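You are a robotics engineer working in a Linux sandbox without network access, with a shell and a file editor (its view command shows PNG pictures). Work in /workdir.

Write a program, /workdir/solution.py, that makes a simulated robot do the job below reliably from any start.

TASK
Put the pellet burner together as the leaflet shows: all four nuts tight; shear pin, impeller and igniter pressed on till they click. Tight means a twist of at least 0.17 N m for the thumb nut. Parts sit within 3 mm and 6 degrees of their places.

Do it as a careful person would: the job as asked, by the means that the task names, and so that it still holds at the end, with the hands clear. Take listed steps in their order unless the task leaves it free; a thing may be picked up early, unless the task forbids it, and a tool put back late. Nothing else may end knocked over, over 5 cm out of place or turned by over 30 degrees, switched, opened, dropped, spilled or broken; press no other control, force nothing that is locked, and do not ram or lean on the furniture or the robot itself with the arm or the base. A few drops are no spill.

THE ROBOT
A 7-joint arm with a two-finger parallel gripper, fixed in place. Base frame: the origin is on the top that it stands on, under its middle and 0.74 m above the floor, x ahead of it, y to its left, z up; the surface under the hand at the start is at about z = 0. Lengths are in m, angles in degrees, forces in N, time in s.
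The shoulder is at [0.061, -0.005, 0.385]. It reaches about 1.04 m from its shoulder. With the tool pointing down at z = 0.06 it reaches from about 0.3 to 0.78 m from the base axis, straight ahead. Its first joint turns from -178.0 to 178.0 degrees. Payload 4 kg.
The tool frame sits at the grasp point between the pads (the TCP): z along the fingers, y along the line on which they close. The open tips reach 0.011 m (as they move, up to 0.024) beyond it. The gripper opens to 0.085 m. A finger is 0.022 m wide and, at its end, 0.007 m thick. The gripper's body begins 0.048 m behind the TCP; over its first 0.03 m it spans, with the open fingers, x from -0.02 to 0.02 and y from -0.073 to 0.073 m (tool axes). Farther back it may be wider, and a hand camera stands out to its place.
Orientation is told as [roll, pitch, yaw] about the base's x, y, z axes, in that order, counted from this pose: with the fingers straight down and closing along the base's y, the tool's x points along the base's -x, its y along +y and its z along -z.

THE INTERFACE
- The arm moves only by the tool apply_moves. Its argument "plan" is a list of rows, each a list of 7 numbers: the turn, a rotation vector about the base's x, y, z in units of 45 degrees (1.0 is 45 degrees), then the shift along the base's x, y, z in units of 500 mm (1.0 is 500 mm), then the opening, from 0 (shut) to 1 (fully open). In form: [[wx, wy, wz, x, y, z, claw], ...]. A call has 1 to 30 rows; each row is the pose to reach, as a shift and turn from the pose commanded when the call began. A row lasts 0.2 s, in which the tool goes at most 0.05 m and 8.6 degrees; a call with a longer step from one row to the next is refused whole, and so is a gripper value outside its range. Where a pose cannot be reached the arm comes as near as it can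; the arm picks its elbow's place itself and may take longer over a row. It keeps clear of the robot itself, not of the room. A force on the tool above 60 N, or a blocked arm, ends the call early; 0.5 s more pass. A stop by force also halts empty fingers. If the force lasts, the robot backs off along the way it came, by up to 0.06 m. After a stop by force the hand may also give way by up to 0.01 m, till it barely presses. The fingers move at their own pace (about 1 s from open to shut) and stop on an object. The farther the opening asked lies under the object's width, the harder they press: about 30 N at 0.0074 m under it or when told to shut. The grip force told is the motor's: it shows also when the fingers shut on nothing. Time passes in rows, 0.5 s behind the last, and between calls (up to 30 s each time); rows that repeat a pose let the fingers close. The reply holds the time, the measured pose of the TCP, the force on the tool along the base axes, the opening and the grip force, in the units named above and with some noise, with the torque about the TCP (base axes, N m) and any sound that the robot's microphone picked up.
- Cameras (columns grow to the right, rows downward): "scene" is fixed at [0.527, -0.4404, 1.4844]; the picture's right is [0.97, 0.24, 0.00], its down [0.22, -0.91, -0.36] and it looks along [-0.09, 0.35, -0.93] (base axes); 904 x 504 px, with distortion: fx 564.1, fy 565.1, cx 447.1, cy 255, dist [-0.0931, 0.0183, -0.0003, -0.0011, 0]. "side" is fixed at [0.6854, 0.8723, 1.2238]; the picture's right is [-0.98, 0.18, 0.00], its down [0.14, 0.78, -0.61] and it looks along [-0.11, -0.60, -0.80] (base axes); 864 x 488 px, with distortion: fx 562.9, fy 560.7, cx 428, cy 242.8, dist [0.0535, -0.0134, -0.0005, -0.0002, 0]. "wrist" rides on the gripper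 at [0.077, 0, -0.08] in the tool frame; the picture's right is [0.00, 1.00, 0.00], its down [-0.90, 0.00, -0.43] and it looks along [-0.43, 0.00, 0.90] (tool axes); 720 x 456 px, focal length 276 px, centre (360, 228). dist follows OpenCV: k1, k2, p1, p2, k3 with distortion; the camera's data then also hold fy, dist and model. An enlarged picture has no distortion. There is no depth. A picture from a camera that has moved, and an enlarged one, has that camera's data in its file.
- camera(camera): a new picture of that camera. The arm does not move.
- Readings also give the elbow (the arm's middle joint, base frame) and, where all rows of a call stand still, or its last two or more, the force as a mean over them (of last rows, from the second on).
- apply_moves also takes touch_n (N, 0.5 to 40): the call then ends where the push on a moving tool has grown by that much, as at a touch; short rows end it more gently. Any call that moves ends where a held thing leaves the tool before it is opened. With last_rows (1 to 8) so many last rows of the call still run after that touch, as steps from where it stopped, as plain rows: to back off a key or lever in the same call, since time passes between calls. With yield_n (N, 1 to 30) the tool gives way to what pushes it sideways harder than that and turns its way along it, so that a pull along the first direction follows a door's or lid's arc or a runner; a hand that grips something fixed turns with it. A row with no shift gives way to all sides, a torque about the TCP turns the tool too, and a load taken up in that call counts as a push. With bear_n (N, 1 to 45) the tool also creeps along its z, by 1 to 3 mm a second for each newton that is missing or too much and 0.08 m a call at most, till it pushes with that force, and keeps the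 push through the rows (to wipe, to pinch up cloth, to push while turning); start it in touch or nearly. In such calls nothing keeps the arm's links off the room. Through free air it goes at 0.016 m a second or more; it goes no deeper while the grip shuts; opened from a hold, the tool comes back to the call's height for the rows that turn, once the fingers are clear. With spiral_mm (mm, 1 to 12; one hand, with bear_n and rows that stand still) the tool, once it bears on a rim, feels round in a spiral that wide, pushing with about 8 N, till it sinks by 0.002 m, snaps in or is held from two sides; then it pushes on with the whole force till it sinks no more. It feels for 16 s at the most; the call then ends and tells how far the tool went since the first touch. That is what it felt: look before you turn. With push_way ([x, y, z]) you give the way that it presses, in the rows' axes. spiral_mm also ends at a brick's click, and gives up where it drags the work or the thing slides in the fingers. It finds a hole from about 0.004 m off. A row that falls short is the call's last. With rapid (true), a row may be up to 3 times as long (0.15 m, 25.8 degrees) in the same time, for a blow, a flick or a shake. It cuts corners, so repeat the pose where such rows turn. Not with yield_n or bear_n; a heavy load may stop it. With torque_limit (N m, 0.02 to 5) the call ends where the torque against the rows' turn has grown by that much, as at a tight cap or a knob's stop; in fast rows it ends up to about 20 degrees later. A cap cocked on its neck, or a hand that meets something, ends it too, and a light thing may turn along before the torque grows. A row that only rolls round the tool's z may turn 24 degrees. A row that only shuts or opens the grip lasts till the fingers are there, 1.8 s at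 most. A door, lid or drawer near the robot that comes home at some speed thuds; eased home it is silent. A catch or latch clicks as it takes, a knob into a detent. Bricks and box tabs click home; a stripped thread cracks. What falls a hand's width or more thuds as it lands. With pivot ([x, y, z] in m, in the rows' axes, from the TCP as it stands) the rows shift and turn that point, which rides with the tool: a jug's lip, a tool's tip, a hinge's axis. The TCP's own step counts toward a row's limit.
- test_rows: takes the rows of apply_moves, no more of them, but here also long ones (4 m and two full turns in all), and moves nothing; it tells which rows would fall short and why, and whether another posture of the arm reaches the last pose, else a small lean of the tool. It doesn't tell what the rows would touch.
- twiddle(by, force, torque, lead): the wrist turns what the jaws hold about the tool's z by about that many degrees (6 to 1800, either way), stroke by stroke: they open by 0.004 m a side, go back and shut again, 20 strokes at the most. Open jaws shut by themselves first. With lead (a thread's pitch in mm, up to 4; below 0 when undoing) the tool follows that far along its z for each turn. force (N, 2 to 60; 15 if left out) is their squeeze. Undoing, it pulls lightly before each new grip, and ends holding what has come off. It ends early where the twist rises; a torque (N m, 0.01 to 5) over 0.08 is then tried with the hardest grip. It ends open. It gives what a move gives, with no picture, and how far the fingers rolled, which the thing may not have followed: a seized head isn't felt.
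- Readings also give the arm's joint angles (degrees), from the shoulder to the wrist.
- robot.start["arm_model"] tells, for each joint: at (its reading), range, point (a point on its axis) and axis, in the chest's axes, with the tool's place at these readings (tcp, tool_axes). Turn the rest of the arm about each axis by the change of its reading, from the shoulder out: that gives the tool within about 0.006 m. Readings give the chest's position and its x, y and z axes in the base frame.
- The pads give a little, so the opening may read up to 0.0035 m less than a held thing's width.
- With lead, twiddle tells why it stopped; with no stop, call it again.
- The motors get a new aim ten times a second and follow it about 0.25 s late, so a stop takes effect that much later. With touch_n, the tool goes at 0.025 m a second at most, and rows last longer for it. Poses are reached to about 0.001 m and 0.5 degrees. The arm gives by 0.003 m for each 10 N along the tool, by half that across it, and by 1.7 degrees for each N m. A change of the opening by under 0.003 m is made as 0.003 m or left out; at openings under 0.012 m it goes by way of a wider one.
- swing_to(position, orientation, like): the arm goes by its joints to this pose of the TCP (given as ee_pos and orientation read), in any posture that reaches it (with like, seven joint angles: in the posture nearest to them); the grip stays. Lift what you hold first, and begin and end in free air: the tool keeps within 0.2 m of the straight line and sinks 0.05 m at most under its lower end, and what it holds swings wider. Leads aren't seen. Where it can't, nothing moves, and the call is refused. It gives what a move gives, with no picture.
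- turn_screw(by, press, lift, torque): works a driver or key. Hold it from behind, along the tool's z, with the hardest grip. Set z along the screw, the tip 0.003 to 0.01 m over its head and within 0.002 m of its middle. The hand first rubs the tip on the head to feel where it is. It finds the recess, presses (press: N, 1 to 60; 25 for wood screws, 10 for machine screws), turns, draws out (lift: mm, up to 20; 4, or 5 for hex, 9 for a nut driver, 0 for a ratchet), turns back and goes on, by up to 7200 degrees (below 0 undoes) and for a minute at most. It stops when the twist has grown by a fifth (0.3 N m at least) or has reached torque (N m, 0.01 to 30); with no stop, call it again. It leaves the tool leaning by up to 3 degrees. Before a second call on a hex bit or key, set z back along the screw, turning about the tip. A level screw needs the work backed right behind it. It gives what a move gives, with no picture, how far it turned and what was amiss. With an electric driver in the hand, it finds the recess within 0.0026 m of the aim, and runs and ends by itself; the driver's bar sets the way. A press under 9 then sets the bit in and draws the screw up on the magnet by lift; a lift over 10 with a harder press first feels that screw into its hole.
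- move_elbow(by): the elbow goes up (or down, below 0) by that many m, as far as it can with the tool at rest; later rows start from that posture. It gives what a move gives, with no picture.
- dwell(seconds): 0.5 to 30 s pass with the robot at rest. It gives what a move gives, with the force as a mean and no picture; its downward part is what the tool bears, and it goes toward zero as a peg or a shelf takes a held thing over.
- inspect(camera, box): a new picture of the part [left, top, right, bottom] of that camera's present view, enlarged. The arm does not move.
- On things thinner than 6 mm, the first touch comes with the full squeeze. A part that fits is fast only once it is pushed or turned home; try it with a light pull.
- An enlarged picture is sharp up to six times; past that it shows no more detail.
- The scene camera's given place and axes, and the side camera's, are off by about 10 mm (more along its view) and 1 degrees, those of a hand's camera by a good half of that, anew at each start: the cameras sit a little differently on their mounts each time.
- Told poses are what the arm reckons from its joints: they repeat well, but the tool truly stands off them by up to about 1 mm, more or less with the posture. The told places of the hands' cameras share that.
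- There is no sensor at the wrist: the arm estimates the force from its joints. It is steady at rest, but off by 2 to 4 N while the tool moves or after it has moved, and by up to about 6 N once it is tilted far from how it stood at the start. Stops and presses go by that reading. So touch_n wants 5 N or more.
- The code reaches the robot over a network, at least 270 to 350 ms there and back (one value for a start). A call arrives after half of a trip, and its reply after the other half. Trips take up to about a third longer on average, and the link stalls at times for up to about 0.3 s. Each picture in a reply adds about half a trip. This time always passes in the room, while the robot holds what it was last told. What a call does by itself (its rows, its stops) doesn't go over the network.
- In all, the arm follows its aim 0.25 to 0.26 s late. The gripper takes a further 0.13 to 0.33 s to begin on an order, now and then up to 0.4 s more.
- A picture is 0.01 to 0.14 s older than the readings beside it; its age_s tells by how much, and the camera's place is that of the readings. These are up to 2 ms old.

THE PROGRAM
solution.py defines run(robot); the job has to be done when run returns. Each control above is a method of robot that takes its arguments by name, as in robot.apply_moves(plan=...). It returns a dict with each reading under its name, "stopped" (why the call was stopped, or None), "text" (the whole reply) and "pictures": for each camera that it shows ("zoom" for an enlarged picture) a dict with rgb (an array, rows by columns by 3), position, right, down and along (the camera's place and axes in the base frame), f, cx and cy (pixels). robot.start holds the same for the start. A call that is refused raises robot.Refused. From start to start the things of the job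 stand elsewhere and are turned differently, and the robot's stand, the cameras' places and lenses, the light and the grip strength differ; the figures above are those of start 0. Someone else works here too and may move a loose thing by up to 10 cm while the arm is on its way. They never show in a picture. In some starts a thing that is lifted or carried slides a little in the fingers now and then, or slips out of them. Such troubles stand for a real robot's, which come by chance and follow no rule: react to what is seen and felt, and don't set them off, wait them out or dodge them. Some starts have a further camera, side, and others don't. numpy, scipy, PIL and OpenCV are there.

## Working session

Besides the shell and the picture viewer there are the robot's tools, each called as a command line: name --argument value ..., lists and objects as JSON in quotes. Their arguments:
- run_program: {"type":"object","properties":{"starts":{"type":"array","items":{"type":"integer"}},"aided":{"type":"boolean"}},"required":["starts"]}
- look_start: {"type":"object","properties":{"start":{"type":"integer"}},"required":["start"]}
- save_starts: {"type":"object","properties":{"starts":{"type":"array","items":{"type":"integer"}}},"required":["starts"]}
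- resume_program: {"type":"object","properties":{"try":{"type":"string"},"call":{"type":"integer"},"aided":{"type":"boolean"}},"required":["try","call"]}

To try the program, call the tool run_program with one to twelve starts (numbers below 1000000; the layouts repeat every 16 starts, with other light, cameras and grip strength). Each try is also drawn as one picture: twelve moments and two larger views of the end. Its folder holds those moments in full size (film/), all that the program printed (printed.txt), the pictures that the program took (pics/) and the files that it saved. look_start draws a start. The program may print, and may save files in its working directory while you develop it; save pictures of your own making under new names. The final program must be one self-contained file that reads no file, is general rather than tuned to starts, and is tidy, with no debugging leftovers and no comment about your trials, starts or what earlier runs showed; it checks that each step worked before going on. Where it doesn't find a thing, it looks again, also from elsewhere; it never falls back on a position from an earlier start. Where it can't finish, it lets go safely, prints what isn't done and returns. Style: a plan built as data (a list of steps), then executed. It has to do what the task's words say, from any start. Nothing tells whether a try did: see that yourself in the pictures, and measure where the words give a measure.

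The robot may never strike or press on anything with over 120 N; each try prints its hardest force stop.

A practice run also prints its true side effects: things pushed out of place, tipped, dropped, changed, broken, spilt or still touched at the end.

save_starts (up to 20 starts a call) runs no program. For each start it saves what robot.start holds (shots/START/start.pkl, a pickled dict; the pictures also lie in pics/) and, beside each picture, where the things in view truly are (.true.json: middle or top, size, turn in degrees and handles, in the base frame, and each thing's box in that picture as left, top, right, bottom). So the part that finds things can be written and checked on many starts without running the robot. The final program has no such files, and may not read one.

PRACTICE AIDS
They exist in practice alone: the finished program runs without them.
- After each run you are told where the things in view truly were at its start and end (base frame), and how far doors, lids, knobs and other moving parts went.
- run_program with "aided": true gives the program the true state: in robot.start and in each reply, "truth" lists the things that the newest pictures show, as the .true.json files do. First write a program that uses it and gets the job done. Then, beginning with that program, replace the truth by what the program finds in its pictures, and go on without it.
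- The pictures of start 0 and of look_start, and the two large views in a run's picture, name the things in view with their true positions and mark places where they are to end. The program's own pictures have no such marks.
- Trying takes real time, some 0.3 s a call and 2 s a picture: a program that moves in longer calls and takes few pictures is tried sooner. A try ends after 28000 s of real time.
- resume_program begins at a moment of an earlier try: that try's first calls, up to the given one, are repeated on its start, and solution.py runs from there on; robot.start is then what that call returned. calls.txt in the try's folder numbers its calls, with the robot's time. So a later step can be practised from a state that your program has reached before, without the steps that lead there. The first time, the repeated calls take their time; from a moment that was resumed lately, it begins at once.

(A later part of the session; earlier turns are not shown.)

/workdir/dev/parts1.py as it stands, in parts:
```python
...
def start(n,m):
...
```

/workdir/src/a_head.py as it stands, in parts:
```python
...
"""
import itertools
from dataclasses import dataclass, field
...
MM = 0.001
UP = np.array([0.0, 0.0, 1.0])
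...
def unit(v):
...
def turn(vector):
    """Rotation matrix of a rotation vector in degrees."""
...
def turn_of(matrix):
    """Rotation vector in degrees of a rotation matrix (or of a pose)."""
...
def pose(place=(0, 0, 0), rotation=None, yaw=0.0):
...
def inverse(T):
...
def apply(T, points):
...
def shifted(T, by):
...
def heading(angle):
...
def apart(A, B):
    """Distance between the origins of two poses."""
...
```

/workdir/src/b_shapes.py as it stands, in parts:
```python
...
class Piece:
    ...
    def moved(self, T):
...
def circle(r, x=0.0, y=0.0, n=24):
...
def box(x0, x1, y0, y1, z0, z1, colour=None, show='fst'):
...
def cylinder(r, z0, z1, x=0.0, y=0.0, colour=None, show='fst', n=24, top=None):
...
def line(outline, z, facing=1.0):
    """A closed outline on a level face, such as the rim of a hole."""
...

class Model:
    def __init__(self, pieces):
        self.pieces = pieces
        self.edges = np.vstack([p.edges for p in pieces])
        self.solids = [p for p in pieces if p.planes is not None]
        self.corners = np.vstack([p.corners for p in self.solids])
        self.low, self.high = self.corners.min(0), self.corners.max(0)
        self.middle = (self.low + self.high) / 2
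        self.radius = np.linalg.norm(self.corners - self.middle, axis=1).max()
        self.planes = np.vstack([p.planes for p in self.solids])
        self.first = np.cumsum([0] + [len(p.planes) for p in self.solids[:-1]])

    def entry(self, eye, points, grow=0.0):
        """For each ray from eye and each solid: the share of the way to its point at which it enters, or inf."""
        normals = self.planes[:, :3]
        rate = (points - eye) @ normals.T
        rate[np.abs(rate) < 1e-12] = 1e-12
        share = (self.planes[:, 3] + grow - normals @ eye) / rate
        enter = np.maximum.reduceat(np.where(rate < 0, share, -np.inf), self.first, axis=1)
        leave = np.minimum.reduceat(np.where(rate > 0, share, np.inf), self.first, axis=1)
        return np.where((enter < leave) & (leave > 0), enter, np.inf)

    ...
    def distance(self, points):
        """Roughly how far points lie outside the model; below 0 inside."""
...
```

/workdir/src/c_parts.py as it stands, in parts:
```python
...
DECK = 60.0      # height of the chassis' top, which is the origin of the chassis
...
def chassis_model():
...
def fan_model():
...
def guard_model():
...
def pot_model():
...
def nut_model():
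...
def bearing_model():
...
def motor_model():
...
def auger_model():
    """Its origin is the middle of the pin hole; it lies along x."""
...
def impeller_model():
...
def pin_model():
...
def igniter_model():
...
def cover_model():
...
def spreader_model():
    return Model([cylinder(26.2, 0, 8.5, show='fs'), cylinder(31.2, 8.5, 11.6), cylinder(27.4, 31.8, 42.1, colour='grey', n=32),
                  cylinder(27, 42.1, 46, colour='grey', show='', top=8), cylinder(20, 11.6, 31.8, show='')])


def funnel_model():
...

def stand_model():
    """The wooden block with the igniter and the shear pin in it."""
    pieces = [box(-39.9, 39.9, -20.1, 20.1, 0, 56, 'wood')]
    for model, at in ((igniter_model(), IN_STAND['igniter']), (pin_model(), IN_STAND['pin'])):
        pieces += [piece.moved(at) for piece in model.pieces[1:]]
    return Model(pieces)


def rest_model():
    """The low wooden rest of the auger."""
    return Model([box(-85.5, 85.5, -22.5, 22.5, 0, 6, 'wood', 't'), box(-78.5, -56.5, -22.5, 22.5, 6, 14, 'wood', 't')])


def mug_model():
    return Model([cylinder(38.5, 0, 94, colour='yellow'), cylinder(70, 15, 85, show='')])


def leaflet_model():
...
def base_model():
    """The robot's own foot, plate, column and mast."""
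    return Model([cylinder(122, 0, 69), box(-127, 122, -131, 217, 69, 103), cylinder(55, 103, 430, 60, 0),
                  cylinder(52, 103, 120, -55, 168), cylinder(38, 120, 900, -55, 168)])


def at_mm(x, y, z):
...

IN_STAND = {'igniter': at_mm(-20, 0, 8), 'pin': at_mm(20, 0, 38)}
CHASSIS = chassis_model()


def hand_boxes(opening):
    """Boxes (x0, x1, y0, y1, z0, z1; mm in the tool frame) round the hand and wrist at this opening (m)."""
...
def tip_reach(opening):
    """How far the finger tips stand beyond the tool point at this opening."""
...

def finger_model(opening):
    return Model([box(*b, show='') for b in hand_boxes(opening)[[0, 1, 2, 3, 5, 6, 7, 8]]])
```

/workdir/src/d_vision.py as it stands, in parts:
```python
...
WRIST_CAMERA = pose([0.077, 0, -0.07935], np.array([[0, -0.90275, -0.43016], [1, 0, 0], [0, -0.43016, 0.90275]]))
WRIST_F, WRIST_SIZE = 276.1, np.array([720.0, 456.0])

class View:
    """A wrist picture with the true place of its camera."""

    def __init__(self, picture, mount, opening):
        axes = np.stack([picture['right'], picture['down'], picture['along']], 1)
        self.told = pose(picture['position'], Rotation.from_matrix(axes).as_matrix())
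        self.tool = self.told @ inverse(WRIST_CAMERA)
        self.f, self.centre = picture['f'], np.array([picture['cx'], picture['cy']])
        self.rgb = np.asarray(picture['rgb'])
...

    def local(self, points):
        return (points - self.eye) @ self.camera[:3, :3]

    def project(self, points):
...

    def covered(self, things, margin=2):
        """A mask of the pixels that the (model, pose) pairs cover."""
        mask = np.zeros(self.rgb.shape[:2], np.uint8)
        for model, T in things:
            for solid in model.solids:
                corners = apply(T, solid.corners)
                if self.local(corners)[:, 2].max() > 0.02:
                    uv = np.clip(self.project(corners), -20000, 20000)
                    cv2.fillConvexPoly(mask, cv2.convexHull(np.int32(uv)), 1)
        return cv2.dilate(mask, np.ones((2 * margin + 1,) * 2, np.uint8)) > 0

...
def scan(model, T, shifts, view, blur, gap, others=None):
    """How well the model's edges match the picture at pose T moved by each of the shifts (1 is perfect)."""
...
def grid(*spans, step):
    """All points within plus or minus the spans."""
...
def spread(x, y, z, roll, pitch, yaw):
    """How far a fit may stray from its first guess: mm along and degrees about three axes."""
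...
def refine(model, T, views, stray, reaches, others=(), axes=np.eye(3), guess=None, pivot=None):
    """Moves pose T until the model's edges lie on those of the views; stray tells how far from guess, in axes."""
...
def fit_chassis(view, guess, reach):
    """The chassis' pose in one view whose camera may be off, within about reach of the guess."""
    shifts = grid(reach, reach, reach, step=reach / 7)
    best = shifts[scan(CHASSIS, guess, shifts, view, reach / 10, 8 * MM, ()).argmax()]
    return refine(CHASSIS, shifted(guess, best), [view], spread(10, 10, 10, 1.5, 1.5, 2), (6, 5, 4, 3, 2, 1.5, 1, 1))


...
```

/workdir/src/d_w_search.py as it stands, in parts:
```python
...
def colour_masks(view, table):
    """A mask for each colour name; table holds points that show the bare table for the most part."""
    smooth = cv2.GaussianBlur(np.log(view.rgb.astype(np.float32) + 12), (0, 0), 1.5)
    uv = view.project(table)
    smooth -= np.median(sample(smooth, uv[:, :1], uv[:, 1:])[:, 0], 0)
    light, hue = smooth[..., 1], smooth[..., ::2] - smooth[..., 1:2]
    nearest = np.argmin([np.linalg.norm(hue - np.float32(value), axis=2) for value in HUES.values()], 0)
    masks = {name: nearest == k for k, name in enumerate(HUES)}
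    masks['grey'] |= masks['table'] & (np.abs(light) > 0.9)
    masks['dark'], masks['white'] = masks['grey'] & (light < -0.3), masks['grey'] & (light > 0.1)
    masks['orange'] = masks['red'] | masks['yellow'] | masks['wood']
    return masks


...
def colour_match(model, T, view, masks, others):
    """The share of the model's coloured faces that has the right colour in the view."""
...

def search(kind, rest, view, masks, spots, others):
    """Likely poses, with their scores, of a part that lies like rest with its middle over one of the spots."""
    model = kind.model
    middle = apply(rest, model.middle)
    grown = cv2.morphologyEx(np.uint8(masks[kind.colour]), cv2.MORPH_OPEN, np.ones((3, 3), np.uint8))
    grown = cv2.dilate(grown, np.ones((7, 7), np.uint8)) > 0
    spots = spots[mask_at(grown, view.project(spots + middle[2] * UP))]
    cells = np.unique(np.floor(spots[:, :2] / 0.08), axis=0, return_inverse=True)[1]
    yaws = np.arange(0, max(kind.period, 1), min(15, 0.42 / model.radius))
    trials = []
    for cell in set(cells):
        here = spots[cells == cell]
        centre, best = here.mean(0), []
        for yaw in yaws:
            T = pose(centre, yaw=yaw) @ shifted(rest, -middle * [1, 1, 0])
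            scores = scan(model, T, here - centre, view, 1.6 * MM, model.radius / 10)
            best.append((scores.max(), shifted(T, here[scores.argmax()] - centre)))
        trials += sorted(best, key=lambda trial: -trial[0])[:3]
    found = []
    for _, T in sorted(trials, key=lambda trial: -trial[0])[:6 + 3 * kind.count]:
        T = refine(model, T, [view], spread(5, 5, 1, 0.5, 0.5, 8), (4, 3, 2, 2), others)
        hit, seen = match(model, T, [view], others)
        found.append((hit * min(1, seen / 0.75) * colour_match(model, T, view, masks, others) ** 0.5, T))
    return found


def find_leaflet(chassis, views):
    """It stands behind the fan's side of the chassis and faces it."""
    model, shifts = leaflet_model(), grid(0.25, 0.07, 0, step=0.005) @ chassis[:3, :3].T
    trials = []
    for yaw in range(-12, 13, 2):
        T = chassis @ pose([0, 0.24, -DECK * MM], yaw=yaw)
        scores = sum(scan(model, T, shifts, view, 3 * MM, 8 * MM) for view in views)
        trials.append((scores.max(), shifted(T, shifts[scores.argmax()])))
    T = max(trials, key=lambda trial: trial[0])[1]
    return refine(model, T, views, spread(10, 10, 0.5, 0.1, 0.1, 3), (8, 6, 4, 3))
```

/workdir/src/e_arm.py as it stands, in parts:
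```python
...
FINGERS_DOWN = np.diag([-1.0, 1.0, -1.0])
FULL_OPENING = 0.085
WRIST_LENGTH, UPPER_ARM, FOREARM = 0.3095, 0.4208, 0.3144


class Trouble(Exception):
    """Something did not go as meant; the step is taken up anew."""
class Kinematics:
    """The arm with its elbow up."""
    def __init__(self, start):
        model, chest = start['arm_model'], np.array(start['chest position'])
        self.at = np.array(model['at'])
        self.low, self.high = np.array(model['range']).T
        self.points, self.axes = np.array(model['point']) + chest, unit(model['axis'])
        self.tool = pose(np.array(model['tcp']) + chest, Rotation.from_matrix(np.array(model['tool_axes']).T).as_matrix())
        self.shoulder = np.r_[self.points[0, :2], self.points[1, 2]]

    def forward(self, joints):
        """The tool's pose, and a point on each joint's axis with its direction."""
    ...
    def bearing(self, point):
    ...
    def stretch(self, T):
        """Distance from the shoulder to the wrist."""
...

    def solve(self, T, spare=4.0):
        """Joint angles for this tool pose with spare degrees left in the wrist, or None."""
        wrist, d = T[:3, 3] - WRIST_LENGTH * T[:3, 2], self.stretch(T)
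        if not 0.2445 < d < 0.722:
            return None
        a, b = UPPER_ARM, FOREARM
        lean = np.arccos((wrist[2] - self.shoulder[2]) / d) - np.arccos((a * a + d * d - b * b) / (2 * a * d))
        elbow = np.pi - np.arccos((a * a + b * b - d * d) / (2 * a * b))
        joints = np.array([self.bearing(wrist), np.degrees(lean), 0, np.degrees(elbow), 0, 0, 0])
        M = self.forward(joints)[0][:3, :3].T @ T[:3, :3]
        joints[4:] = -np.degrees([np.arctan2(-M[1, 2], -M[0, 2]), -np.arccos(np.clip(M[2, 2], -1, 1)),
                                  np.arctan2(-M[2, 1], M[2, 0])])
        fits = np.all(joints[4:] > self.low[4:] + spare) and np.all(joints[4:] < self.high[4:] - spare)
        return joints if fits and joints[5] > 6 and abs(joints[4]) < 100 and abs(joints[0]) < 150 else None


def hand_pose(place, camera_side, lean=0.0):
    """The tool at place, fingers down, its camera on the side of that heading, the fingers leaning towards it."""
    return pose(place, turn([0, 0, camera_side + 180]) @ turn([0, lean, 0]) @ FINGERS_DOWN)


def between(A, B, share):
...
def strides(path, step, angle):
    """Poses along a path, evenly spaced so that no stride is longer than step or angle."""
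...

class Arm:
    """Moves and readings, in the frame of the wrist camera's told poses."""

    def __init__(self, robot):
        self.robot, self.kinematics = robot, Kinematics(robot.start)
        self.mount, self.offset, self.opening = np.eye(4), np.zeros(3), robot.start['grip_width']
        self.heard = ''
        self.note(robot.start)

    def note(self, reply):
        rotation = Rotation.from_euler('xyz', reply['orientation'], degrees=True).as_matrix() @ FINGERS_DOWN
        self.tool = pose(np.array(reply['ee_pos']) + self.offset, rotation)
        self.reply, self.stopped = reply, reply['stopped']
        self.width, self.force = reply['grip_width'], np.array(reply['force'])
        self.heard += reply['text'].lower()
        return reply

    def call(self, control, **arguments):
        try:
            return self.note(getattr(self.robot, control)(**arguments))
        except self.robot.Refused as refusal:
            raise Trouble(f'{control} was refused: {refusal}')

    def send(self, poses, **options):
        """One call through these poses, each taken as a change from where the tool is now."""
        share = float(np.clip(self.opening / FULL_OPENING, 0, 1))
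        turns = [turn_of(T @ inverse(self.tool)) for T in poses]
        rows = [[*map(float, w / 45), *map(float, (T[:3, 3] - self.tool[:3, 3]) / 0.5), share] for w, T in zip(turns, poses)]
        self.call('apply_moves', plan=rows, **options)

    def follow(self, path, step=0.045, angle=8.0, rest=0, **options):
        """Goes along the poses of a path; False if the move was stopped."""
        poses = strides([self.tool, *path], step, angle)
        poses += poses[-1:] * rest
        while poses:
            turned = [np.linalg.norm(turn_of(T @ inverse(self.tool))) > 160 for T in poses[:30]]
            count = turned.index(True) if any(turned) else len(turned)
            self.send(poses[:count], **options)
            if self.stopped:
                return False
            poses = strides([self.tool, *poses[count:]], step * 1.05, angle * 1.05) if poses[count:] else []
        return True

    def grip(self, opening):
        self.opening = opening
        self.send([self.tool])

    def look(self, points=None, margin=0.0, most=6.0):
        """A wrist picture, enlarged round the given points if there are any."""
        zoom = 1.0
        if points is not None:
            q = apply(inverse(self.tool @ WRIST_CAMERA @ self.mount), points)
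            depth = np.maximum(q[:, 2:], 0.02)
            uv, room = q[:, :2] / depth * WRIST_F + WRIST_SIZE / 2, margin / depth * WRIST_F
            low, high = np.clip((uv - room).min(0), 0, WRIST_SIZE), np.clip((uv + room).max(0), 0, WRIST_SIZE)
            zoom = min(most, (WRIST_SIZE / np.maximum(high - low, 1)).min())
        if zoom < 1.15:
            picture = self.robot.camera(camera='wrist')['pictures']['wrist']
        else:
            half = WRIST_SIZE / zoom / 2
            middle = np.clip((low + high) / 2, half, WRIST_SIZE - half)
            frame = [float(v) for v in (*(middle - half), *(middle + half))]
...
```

```bash
cd /workdir; python - <<'EOF'
s=open('src/b_shapes.py').read()
s=s.replace('''class Model:
    def __init__(self, pieces):
        self.pieces = pieces
''','''def dotted(starts, ends, gap):
    """Points at most gap apart along line segments."""
    counts = np.ceil(np.linalg.norm(ends - starts, axis=1) / gap).astype(int) + 1
    return np.vstack([np.linspace(a, b, n) for a, b, n in zip(starts, ends, counts)])


class Model:
    def __init__(self, pieces):
        self.pieces = pieces
''')
s=s.replace('''    def entry(self, eye''','''    @functools.cached_property
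    def wire(self):
        """Points along all edges."""
        lines = [self.edges[:, :6]]
        for low, high in (np.split(solid.corners, 2) for solid in self.solids):
            lines += [np.hstack(pair) for pair in ((low, high), (low, np.roll(low, 1, 0)), (high, np.roll(high, 1, 0)))]
        lines = np.vstack(lines)
        return np.unique(dotted(lines[:, :3], lines[:, 3:], max(3 * MM, self.radius / 70)).round(4), axis=0)

    def entry(self, eye''')
open('src/b_shapes.py','w').write(s)
s=open('src/a_head.py').read()
s=s.replace("import itertools","import functools\nimport itertools")
open('src/a_head.py','w').write(s)

s=open('src/c_parts.py').read()
a=s.index('def stand_model'); b=s.index('def rest_model')
s=s[:a]+'''def block_model():
    return Model([box(-39.9, 39.9, -20.1, 20.1, 0, 56, 'wood')])


'''+s[b:]
s=s.replace("return Model([cylinder(38.5, 0, 94, colour='yellow'), cylinder(70, 15, 85, show='')])","return Model([cylinder(38.5, 0, 94, colour='yellow'), line(circle(35), 94)])")
s=s.replace('''    return Model([cylinder(122, 0, 69), box(-127, 122, -131, 217, 69, 103), cylinder(55, 103, 430, 60, 0),
                  cylinder(52, 103, 120, -55, 168), cylinder(38, 120, 900, -55, 168)])
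''','''    return Model([cylinder(122, 0, 69), box(-127, 122, -131, 217, 69, 103), cylinder(55, 103, 430, 60, 0, n=12),
                  cylinder(52, 103, 120, -55, 168, n=12), cylinder(38, 120, 900, -55, 168, n=12)])


def room_model():
    """The table that the chassis is screwed to, and the wall behind it."""
    return Model([box(-650, 650, -425, 450, -DECK - 300, -DECK), box(-1200, 1200, 450, 900, -DECK, 1500)])
''')
s=s.replace('''IN_STAND = {'igniter': at_mm(-20, 0, 8), 'pin': at_mm(20, 0, 38)}
CHASSIS = chassis_model()
''','''IN_STAND = {'igniter': at_mm(-20, 0, 8), 'pin': at_mm(20, 0, 38)}
CHASSIS, LEAFLET, BASE, ROOM = chassis_model(), leaflet_model(), base_model(), room_model()
''')
open('src/c_parts.py','w').write(s)

s=open('src/d_vision.py').read()
a=s.index('class View:'); b=s.index('    def local(self')
s=s[:a]+'''class Camera:
    """The wrist camera, whose true place is its told place moved by mount."""

    def __init__(self, told, mount, opening, f=WRIST_F, centre=WRIST_SIZE / 2, size=WRIST_SIZE):
        self.told, self.tool = told, told @ inverse(WRIST_CAMERA)
        self.f, self.centre, self.size = f, centre, size
        self.fingers = (finger_model(round(opening, 3)), self.tool)
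        self.set_mount(mount)

    def set_mount(self, mount):
        self.camera = self.told @ mount
        self.eye = self.camera[:3, 3]

'''+s[b:]
s=s.replace('''    def covered(self, things, margin=2):''','''
class View(Camera):
    """A wrist picture."""

    def __init__(self, picture, mount, opening):
        axes = np.stack([picture['right'], picture['down'], picture['along']], 1)
        self.rgb = np.asarray(picture['rgb'])
        super().__init__(pose(picture['position'], Rotation.from_matrix(axes).as_matrix()), mount, opening, picture['f'],
                         np.array([picture['cx'], picture['cy']]), np.array(self.rgb.shape[1::-1]))
        self.log = cv2.GaussianBlur(np.log(self.rgb.astype(np.float32) + 20), (0, 0), 0.7)
        self.slopes = [cv2.Sobel(self.log, cv2.CV_32F, k, 1 - k, scale=0.125) for k in (1, 0)]
        self.grain = float(np.median(np.linalg.norm(self.slopes[0][::3, ::3], axis=2))) + 0.002
        self.fields = {}

    def covered(self, things, margin=2):''')
open('src/d_vision.py','w').write(s)
s=open('src/c_parts.py').read()
s=s.replace("def finger_model(opening):","@functools.cache\ndef finger_model(opening):")
open('src/c_parts.py','w').write(s)
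EOF
cat > src/c_z.py <<'EOF'
# ---------------------------------------------------------------- kinds of things and how to hold them

ANY_WAY, SQUARE, ALONG_X, ALONG_Y = tuple(range(0, 360, 15)), (0, 90, 180, 270), (0, 180), (90, 270)


@dataclass
class Grip:
    """Pads that close to width along one of the headings, on centre, their tips depth below it (mm, part's frame)."""
    width: float
    centre: tuple
    depth: float
    headings: tuple
    cost: float = 0.0
    rolls: tuple = (0,)


@dataclass(eq=False)
class Kind:
    name: str
    model: Model
    colour: str
    period: float          # the turn after which it looks and fits the same; 0 if it is round
    usual: float           # how well a clear picture of it matches
    grips: tuple = ()
    count: int = 1
    lift: float = 0.0      # height of its origin when it lies on the table, in mm


KINDS = {kind.name: kind for kind in (
    Kind('fan', fan_model(), 'dark', 90, 0.66, (Grip(60, (0, 0, 16), 8, SQUARE),)),
    Kind('pot', pot_model(), 'dark', 180, 0.74, (Grip(62.2, (0, 0, 54.5), 6.5, ANY_WAY),)),
    Kind('guard', guard_model(), 'blue', 90, 0.75, (Grip(60, (0, 0, 5), 3, SQUARE),)),
    Kind('nut', nut_model(), 'yellow', 0, 0.8, (Grip(24.7, (0, 0, 17.4), 8, ANY_WAY),), count=4),
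    Kind('bearing', bearing_model(), 'white', 180, 0.7,
         (Grip(11.8, (0, 0, 17), 7.5, ALONG_X, 0.3), Grip(30, (0, 0, 19), 8.5, ALONG_Y))),
    Kind('motor', motor_model(), 'grey', 360, 0.66,
         (Grip(49.4, (0, 0, 29), 10, ALONG_Y), Grip(42.8, (0, 0, 32), 6.5, ALONG_X, 0.5))),
    Kind('auger', auger_model(), 'steel', 360, 0.48,
         (Grip(27.6, (89, 0, 0), 3, ALONG_Y, rolls=(0, 15, -15)), Grip(27.6, (113, 0, 0), 3, ALONG_Y, 1, (0, 15, -15)),
          Grip(11.8, (38, 0, 0), 4, ALONG_Y, 2, tuple(range(-45, 46, 5)))), lift=17),
    Kind('impeller', impeller_model(), 'white', 60, 0.68, (Grip(16, (0, 0, 16.5), 5.8, ANY_WAY),)),
    Kind('pin', pin_model(), 'red', 0, 0.7, (Grip(17.7, (0, 0, 25), 5.3, ANY_WAY),), count=0),
    Kind('igniter', igniter_model(), 'white', 0, 0.7, (Grip(17.2, (0, 0, 62), 9, ANY_WAY),), count=0),
    Kind('cover', cover_model(), 'red', 360, 0.88,
         tuple(Grip(48.8, (x, 0, 30), 10, ALONG_Y, abs(x) / 30) for x in (0, 15, -15, 30))),
    Kind('spreader', spreader_model(), 'steel', 0, 0.72, (Grip(54.8, (0, 0, 37), 8, ANY_WAY),)),
    Kind('funnel', funnel_model(), 'grey', 90, 0.8, (Grip(52.2, (0, 0, 39), 8, SQUARE),)),
    Kind('stand', block_model(), 'wood', 360, 0.8),
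    Kind('rest', rest_model(), 'wood', 360, 0.6),
    Kind('mug', mug_model(), 'yellow', 0, 0.7))}


def filled_stand(names):
    """The wooden stand as it looks with these parts in it."""
    heads = [piece.moved(IN_STAND[name]) for name in names for piece in KINDS[name].model.pieces[1:]]
    return Model(KINDS['stand'].model.pieces + heads)
EOF
python - <<'EOF'
s=open('/workdir/src/d_w_search.py').read()
s=s.replace("""    masks['orange'] =""","""    masks['steel'] = masks['grey'] & (light > -0.8)
    masks['orange'] =""")
s=s.replace("def search(kind, rest, view, masks, spots, others):","def search(kind, model, rest, view, masks, spots, others):")
s=s.replace("    model = kind.model\n","")
s=s.replace("found.append((hit * min(1, seen / 0.75) * colour_match(model, T, view, masks, others) ** 0.5, T))","found.append((hit / kind.usual * min(1, seen / 0.75) * colour_match(model, T, view, masks, others) ** 0.5, T))")
s=s.replace("model, shifts = leaflet_model(), grid","shifts = grid").replace("scan(model, T, shifts, view, 3 * MM, 8 * MM)","scan(LEAFLET, T, shifts, view, 3 * MM, 8 * MM)").replace("return refine(model, T, views, spread(10, 10, 0.5, 0.1, 0.1, 3)","return refine(LEAFLET, T, views, spread(10, 10, 0.1, 0.01, 0.01, 3)")
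open('/workdir/src/d_w_search.py','w').write(s)
s=open('/workdir/src/c_parts.py').read()
s=s.replace("cylinder(27.4, 31.8, 42.1, colour='grey', n=32)","cylinder(27.4, 31.8, 42.1, colour='steel', n=32)").replace("cylinder(27, 42.1, 46, colour='grey', show='', top=8)","cylinder(27, 42.1, 46, colour='steel', show='', top=8)")
open('/workdir/src/c_parts.py','w').write(s)

s=open('/workdir/src/e_arm.py').read()
a=s.index('    def solve(self'); b=s.index('def hand_pose')
s=s[:a]+'''    def posture(self, T):
        """Joint angles for this tool pose, or for the nearest one within reach; the joints' ranges are not heeded."""
        wrist = T[:3, 3] - WRIST_LENGTH * T[:3, 2]
        a, b, d = UPPER_ARM, FOREARM, np.clip(self.stretch(T), 0.2, 0.73)
        lean = np.arccos(unit(wrist - self.shoulder)[2]) - np.arccos((a * a + d * d - b * b) / (2 * a * d))
        elbow = np.pi - np.arccos((a * a + b * b - d * d) / (2 * a * b))
        joints = np.array([self.bearing(wrist), np.degrees(lean), 0, np.degrees(elbow), 0, 0, 0])
        M = self.forward(joints)[0][:3, :3].T @ T[:3, :3]
        joints[4:] = -np.degrees([np.arctan2(-M[1, 2], -M[0, 2]), -np.arccos(np.clip(M[2, 2], -1, 1)),
                                  np.arctan2(-M[2, 1], M[2, 0])])
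        return joints

    def strain(self, T):
        """How near this tool pose takes the arm to its limits: 0 at ease, inf beyond them."""
        d = self.stretch(T)
        if not NEAREST < d < FARTHEST:
            return np.inf
        q = np.abs(self.posture(T))
        if q[0] > 150 or q[4] > 100 or not 5 < q[5] < 110 or q[6] > 165:
            return np.inf
        excess = [(NEAREST + 0.008 - d) / 0.006, (d - FARTHEST + 0.025) / 0.02, (q[4] - 50) / 40, (12 - q[5]) / 7,
                  (q[6] - 125) / 25]
        return q[6] / 400 + np.maximum(excess, 0).sum()

    def within_reach(self, T):
        """The pose moved in or out until the arm reaches it."""
        outward = heading(self.bearing(T[:3, 3] - WRIST_LENGTH * T[:3, 2]))
        for _ in range(40):
            d = self.stretch(T)
            T = shifted(T, outward * 0.005 * (int(d < NEAREST) - int(d > FARTHEST)))
        return T


'''+s[b:]
s=s.replace("WRIST_LENGTH, UPPER_ARM, FOREARM = 0.3095, 0.4208, 0.3144","WRIST_LENGTH, UPPER_ARM, FOREARM = 0.3095, 0.4208, 0.3144\nNEAREST, FARTHEST = 0.2455, 0.72     # from the shoulder to the wrist")
s=s.replace("        self.low, self.high = np.array(model['range']).T\n","")
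a=s.index('class Arm:')
s=s[:a]+'''class Arm:
    """Moves and readings, in the frame of the wrist camera's told poses."""

    def __init__(self, robot):
        self.robot, self.kinematics = robot, Kinematics(robot.start)
        self.mount, self.offset, self.opening = np.eye(4), np.zeros(3), robot.start['grip_width']
        self.heard = ''
        self.note(robot.start)

    def note(self, reply):
        rotation = Rotation.from_euler('xyz', reply['orientation'], degrees=True).as_matrix() @ FINGERS_DOWN
        self.aim = self.tool = pose(np.array(reply['ee_pos']) + self.offset, rotation)
        self.reply, self.stopped, self.joints = reply, reply['stopped'], np.array(reply['joint angles'])
        self.width, self.force = reply['grip_width'], np.array(reply['force'])
        self.heard += reply['text'].lower()
        return reply

    def call(self, control, **arguments):
        try:
            return self.note(getattr(self.robot, control)(**arguments))
        except self.robot.Refused as refusal:
            raise Trouble(f'{control} was refused: {refusal}')

    def send(self, poses, **options):
        """One call through these poses.  The commanded pose is not told, so it is kept track of as aim."""
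        share = float(np.clip(self.opening / FULL_OPENING, 0, 1))
        turns = [turn_of(T @ inverse(self.aim)) for T in poses]
        rows = [[*map(float, w / 45), *map(float, (T[:3, 3] - self.aim[:3, 3]) / 0.5), share] for w, T in zip(turns, poses)]
        self.call('apply_moves', plan=rows, **options)
        if not self.stopped and apart(self.tool, poses[-1]) < 1.5 * MM:
            self.aim = between(poses[-1], self.tool, 0.2)

    def follow(self, path, step=0.045, angle=8.0, **options):
        """Goes along the poses of a path; False if the move was stopped."""
        poses = strides([self.aim, *path], step, angle)
        while poses:
            turned = [np.linalg.norm(turn_of(T @ inverse(self.aim))) > 160 for T in poses[:30]]
            count = turned.index(True) if any(turned) else len(turned)
            self.send(poses[:count], **options)
            if self.stopped:
                return False
            poses = strides([self.aim, *poses[count:]], step * 1.05, angle * 1.05) if poses[count:] else []
        return True

    def swing(self, T):
        angles = Rotation.from_matrix(T[:3, :3] @ FINGERS_DOWN).as_euler('xyz', degrees=True)
        self.call('swing_to', position=T[:3, 3].tolist(), orientation=angles.tolist(), like=self.kinematics.posture(T).tolist())

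    def raise_elbow(self):
        """Brings back an elbow that has swung out sideways."""
        wrist = self.tool[:3, 3] - WRIST_LENGTH * self.tool[:3, 2]
        sideways = heading(self.kinematics.bearing(wrist) + 90) @ (self.reply['elbow'] - self.kinematics.shoulder)
        if abs(sideways) > 0.07:
            self.call('move_elbow', by=0.3)

    def grip(self, opening):
        self.opening = opening
        self.send([self.aim])

    def holds(self):
        return self.reply['grip_force'] > 5 and self.width > self.opening + 1.5 * MM

    def view(self, picture):
        view = View(picture, self.mount, self.width)
        change = 0.3 * (view.tool[:3, 3] - self.tool[:3, 3])
        self.offset, self.tool, self.aim = self.offset + change, shifted(self.tool, change), shifted(self.aim, change)
        return view

    def enlarged(self, low, high):
        return self.robot.inspect(camera='wrist', box=[float(v) for v in (*low, *high)])['pictures']['zoom']

    def look(self, points=None, margin=0.0):
        """A wrist picture, enlarged round the given points if there are any."""
        if points is not None:
            camera = Camera(self.tool @ WRIST_CAMERA, self.mount, self.width)
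            uv, room = camera.project(points), margin / np.maximum(camera.local(points)[:, 2:], 0.02) * WRIST_F
            low, high = np.clip((uv - room).min(0), 0, WRIST_SIZE), np.clip((uv + room).max(0), 0, WRIST_SIZE)
            half = WRIST_SIZE / min(5.0, (WRIST_SIZE / np.maximum(high - low, 1)).min()) / 2
            if half[0] < 0.43 * WRIST_SIZE[0]:
                middle = np.clip((low + high) / 2, half, WRIST_SIZE - half)
                return self.view(self.enlarged(middle - half, middle + half))
        return self.view(self.robot.camera(camera='wrist')['pictures']['wrist'])

    def panorama(self):
        """The whole wrist picture at twice its size, put together from four enlargements."""
        half = WRIST_SIZE / 2
        tiles = [[self.enlarged(half * (x, y), half * (x + 1, y + 1)) for x in (0, 1)] for y in (0, 1)]
        return self.view({**tiles[0][0], 'rgb': np.vstack([np.hstack([tile['rgb'] for tile in row]) for row in tiles])})
'''
open('/workdir/src/e_arm.py','w').write(s)
EOF
cat > src/f_bench.py <<'EOF'
# ---------------------------------------------------------------- what is where, and what the arm would touch

@dataclass(eq=False)
class Thing:
    kind: Kind
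    pose: np.ndarray
    score: float = 1.0
    seated: np.ndarray = None      # its pose on the chassis once it is fitted

    @property
    def body(self):
        return self.kind.model, self.pose

    @property
    def middle(self):
        return apply(self.pose, self.kind.model.middle)

    @property
    def corners(self):
        return apply(self.pose, self.kind.model.wire)


CORNER_PICKS = np.array(list(itertools.product((0, 1), (2, 3), (4, 5))))


def gap(boxes, frame, bodies, most):
    """The least distance, up to most, from boxes (rows of x0, x1, y0, y1, z0, z1 in frame) to (model, pose) pairs."""
    low, high = boxes[:, 0::2], boxes[:, 1::2]
    outer_low, outer_high = low.min(0) - most, high.max(0) + most
    corners, back = boxes[:, CORNER_PICKS].reshape(-1, 3), inverse(frame)
    for model, T in bodies:
        M = back @ T
        middle = apply(M, model.middle)
        if np.linalg.norm(middle - np.clip(middle, outer_low, outer_high)) > model.radius:
            continue
        most = min(most, model.distance(apply(inverse(M), corners)).min())
        points = apply(M, model.wire)
        points = points[np.all((points > outer_low) & (points < outer_high), axis=1)][:, None]
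        if len(points):
            over = np.maximum(low - points, points - high)
            most = min(most, (np.linalg.norm(np.maximum(over, 0), axis=2) + np.minimum(over.max(2), 0)).min())
    return most


def link(start, end, radius):
    """A box round a link of the arm, and its frame."""
    z = unit(end - start)
    y = unit(np.cross(UP + 1e-6, z))
    boxes = np.array([[-radius, radius, -radius, radius, -radius, np.linalg.norm(end - start) + radius]])
    return boxes, pose(start, np.stack([np.cross(y, z), y, z], 1))


def bounds(model):
    return np.stack([model.wire.min(0), model.wire.max(0)], 1).reshape(1, 6)


class Bench:
    def __init__(self, kinematics, chassis):
        self.kinematics, self.chassis, self.leaflet, self.things = kinematics, chassis, None, []

    def named(self, name, fitted=False):
        return [thing for thing in self.things if thing.kind.name == name and (thing.seated is not None) == fitted]

    def loose(self):
        return [thing for thing in self.things if thing.seated is None]

    def place_chassis(self, T):
        self.chassis = T
        for thing in self.things:
            if thing.seated is not None:
                thing.pose = T @ thing.seated

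    def furniture(self):
        return [(CHASSIS, self.chassis), (BASE, np.eye(4))] + [(LEAFLET, self.leaflet)] * (self.leaflet is not None)

    def bodies(self, but=()):
        return self.furniture() + [thing.body for thing in self.things if thing not in but]

    def obstacles(self, but=()):
        handles = [(MUG_HANDLE, mug.pose) for mug in self.named('mug')]
        return self.bodies(but) + handles + [(ROOM, self.chassis)]

    def spots(self, step):
        """Places on the table within the arm's reach."""
        spots = apply(self.chassis, grid(0.64, 0.43, 0, step=step) + [0, 0.012, -DECK * MM]) * [1, 1, 0]
        return spots[np.linalg.norm(spots - self.kinematics.shoulder, axis=1) < 1.08]

    def hand_gap(self, tool, opening, but=(), most=0.008):
        return gap(hand_boxes(opening) * MM, tool, self.obstacles(but), most)

    def arm_gap(self, tool, most=0.02):
        joints = self.kinematics.forward(self.kinematics.posture(tool))[1]
        tall = [(ROOM, self.chassis)] + self.furniture()[2:]
        return min(gap(*link(joints[a], joints[b], 0.055), tall, most) for a, b in ((1, 3), (3, 5)))


# ---------------------------------------------------------------- choosing a hold

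LEANS = (0, 2, 5, 8, 12, 16, 20, 25, 30, 35, 40, 45)
PAD_HALF_WIDTH = 11.0


@dataclass
class Hold:
    """A tool pose in a part's frame, the width of the part there and the opening to come with."""
    tool: np.ndarray
    width: float
    cost: float
    opening: float = FULL_OPENING


def tool_tilt(R):
    return np.degrees(np.arccos(np.clip(-R[2, 2], -1, 1)))


def possible_holds(thing):
    """Holds whose finger tips stay above the table and above the lowest place that the part allows."""
    R, holds = thing.pose[:3, :3], []
    for grip in thing.kind.grips:
        centre, width = np.array(grip.centre, float), grip.width * MM
        height = max(apply(thing.pose, centre * MM)[2] / MM - 2.0, grip.depth)
        for side, roll, lean in itertools.product(grip.headings, grip.rolls, {*LEANS, *(-x for x in LEANS)}):
            axes = turn([roll, 0, 0]) @ hand_pose(centre, side + 90, lean)[:3, :3]
            down, sine, cosine = -(R @ axes)[2], np.sin(np.radians(lean)), np.cos(np.radians(lean))
            if down[2] < 0.6 or abs(down[1]) > (0.65 if len(grip.rolls) > 1 else 0.12):
                continue
            aside = np.array([0, -4, 4, -7, 7])
            depth = np.minimum((grip.depth - PAD_HALF_WIDTH * abs(sine) - aside * sine) / cosine, grip.depth)
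            over_table = height - PAD_HALF_WIDTH * abs(down[0]) + aside * down[0] - abs(down[1]) * (grip.width / 2 + 10)
            depth = np.minimum(depth, over_table / down[2])
            best = np.argmax(np.minimum(depth, 5) + 0.2 * depth - 0.25 * abs(aside))
            if depth[best] > 0.8:
                place = centre * MM + axes @ [-aside[best] * MM, 0, depth[best] * MM - tip_reach(width)]
                cost = grip.cost + (abs(lean) + abs(roll) + tool_tilt(R @ axes)) / 24
                holds.append(Hold(pose(place, axes), width, cost))
    return sorted(holds, key=lambda hold: hold.cost)


def backed(tool, distance):
    return shifted(tool, -distance * tool[:3, 2])


def hover_over(thing, tool):
    """The tool drawn back along its fingers until it has the thing in full view."""
    reach = (thing.corners - tool[:3, 3]) @ tool[:3, 2]
    return backed(tool, max(0.06, 0.045 - reach.min()))


def pick_cost(bench, thing, hold):
    """What speaks against taking the thing with this hold, and the opening to come with."""
    tool = thing.pose @ hold.tool
    hover = hover_over(thing, tool)
    cost = max(bench.kinematics.strain(tool), bench.kinematics.strain(hover))
    if np.isfinite(cost) and bench.arm_gap(tool) > 0.01:
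        for extra, play in enumerate((7, 4.5, 2.5)):
            opening = min(hold.width + 2 * play * MM, FULL_OPENING)
            least = bench.hand_gap(tool, opening, [thing])
            if least > 0.8 * MM and gap(hand_boxes(opening) * MM, tool, [thing.body], MM) > 0.5 * MM:
                way = min(bench.hand_gap(between(tool, hover, share), opening, [thing]) for share in (0.25, 0.5, 0.75, 1))
                if way > (4 - 1.5 * extra) * MM:
                    return cost + extra + max(0, 5 - way / MM) / 4, opening
    return np.inf, None


def set_cost(bench, thing, tool, width, rise):
    """What speaks against letting go of the thing with the tool there after a descent by rise, and the opening for it."""
    cost = max(bench.kinematics.strain(tool), bench.kinematics.strain(shifted(tool, rise * UP)))
    if np.isfinite(cost) and bench.arm_gap(tool) > 0.01:
        for extra, play in enumerate((5, 2.5)):
            opening = min(width + 2 * play * MM, FULL_OPENING)
            poses = [(tool, width), (tool, opening), (backed(tool, 0.015), opening), (backed(tool, 0.04), opening)]
            least = min(bench.hand_gap(T, span, [thing]) for T, span in poses)
            if least > (1.2 - 0.7 * extra) * MM:
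                return cost + 0.7 * extra + max(0, 4 - least / MM) / 4, opening
    return np.inf, None


def turned_alike(kind, target):
    """The poses in which a part of this kind sits the same as at target."""
    step = 15 if kind.period <= 60 else kind.period
    return [target @ pose(yaw=yaw) for yaw in np.arange(0, 360, step)]


def cheapest(options, further_cost):
    """Of (cost, option) pairs, the (cost, option, detail) that is cheapest with its further cost; None if none will do."""
    best = (np.inf, None, None)
    for cost, option in sorted(options, key=lambda pair: pair[0]):
        if cost >= best[0]:
            break
        more, detail = further_cost(option)
        if cost + more < best[0]:
            best = (cost + more, option, detail)
    return best if np.isfinite(best[0]) else None
EOF
python - <<'EOF'
s=open('/workdir/src/c_parts.py').read()
s=s.replace("CHASSIS, LEAFLET, BASE, ROOM = chassis_model(), leaflet_model(), base_model(), room_model()\n","CHASSIS, LEAFLET, BASE, ROOM = chassis_model(), leaflet_model(), base_model(), room_model()\nMUG_HANDLE = Model([cylinder(72, 15, 85, n=12)])\n")
open('/workdir/src/c_parts.py','w').write(s)
EOF
cd dev; python -c "
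from lib import *
T=hand_pose([0,0,0],0,30); print(T[:3,:3])
t=Thing(KINDS['guard'],pose([0.4,0,0]))
for h in possible_holds(t)[::9]:
    b=hand_boxes(h.width)[:1]*MM; c=apply(h.tool,b[:,CORNER_PICKS].reshape(-1,3)); print(round(h.cost,2),c[c[:,2].argmin()]*1e3)
"
```

```text
[[ 0.866 -0.     0.5  ]
 [-0.    -1.    -0.   ]
 [ 0.5    0.    -0.866]]
0.0 [ 30. -11.   2.]
0.17 [-30.    -10.902   2.   ]
0.42 [-10.78 -30.     2.  ]
0.67 [ 10.686 -30.      2.   ]
1.33 [30.    -3.301  2.   ]
1.67 [30.     3.165  2.   ]
2.08 [ 3.015 30.     2.   ]
2.5 [-2.887 30.     2.   ]
2.92 [-30.      2.782   2.   ]
```

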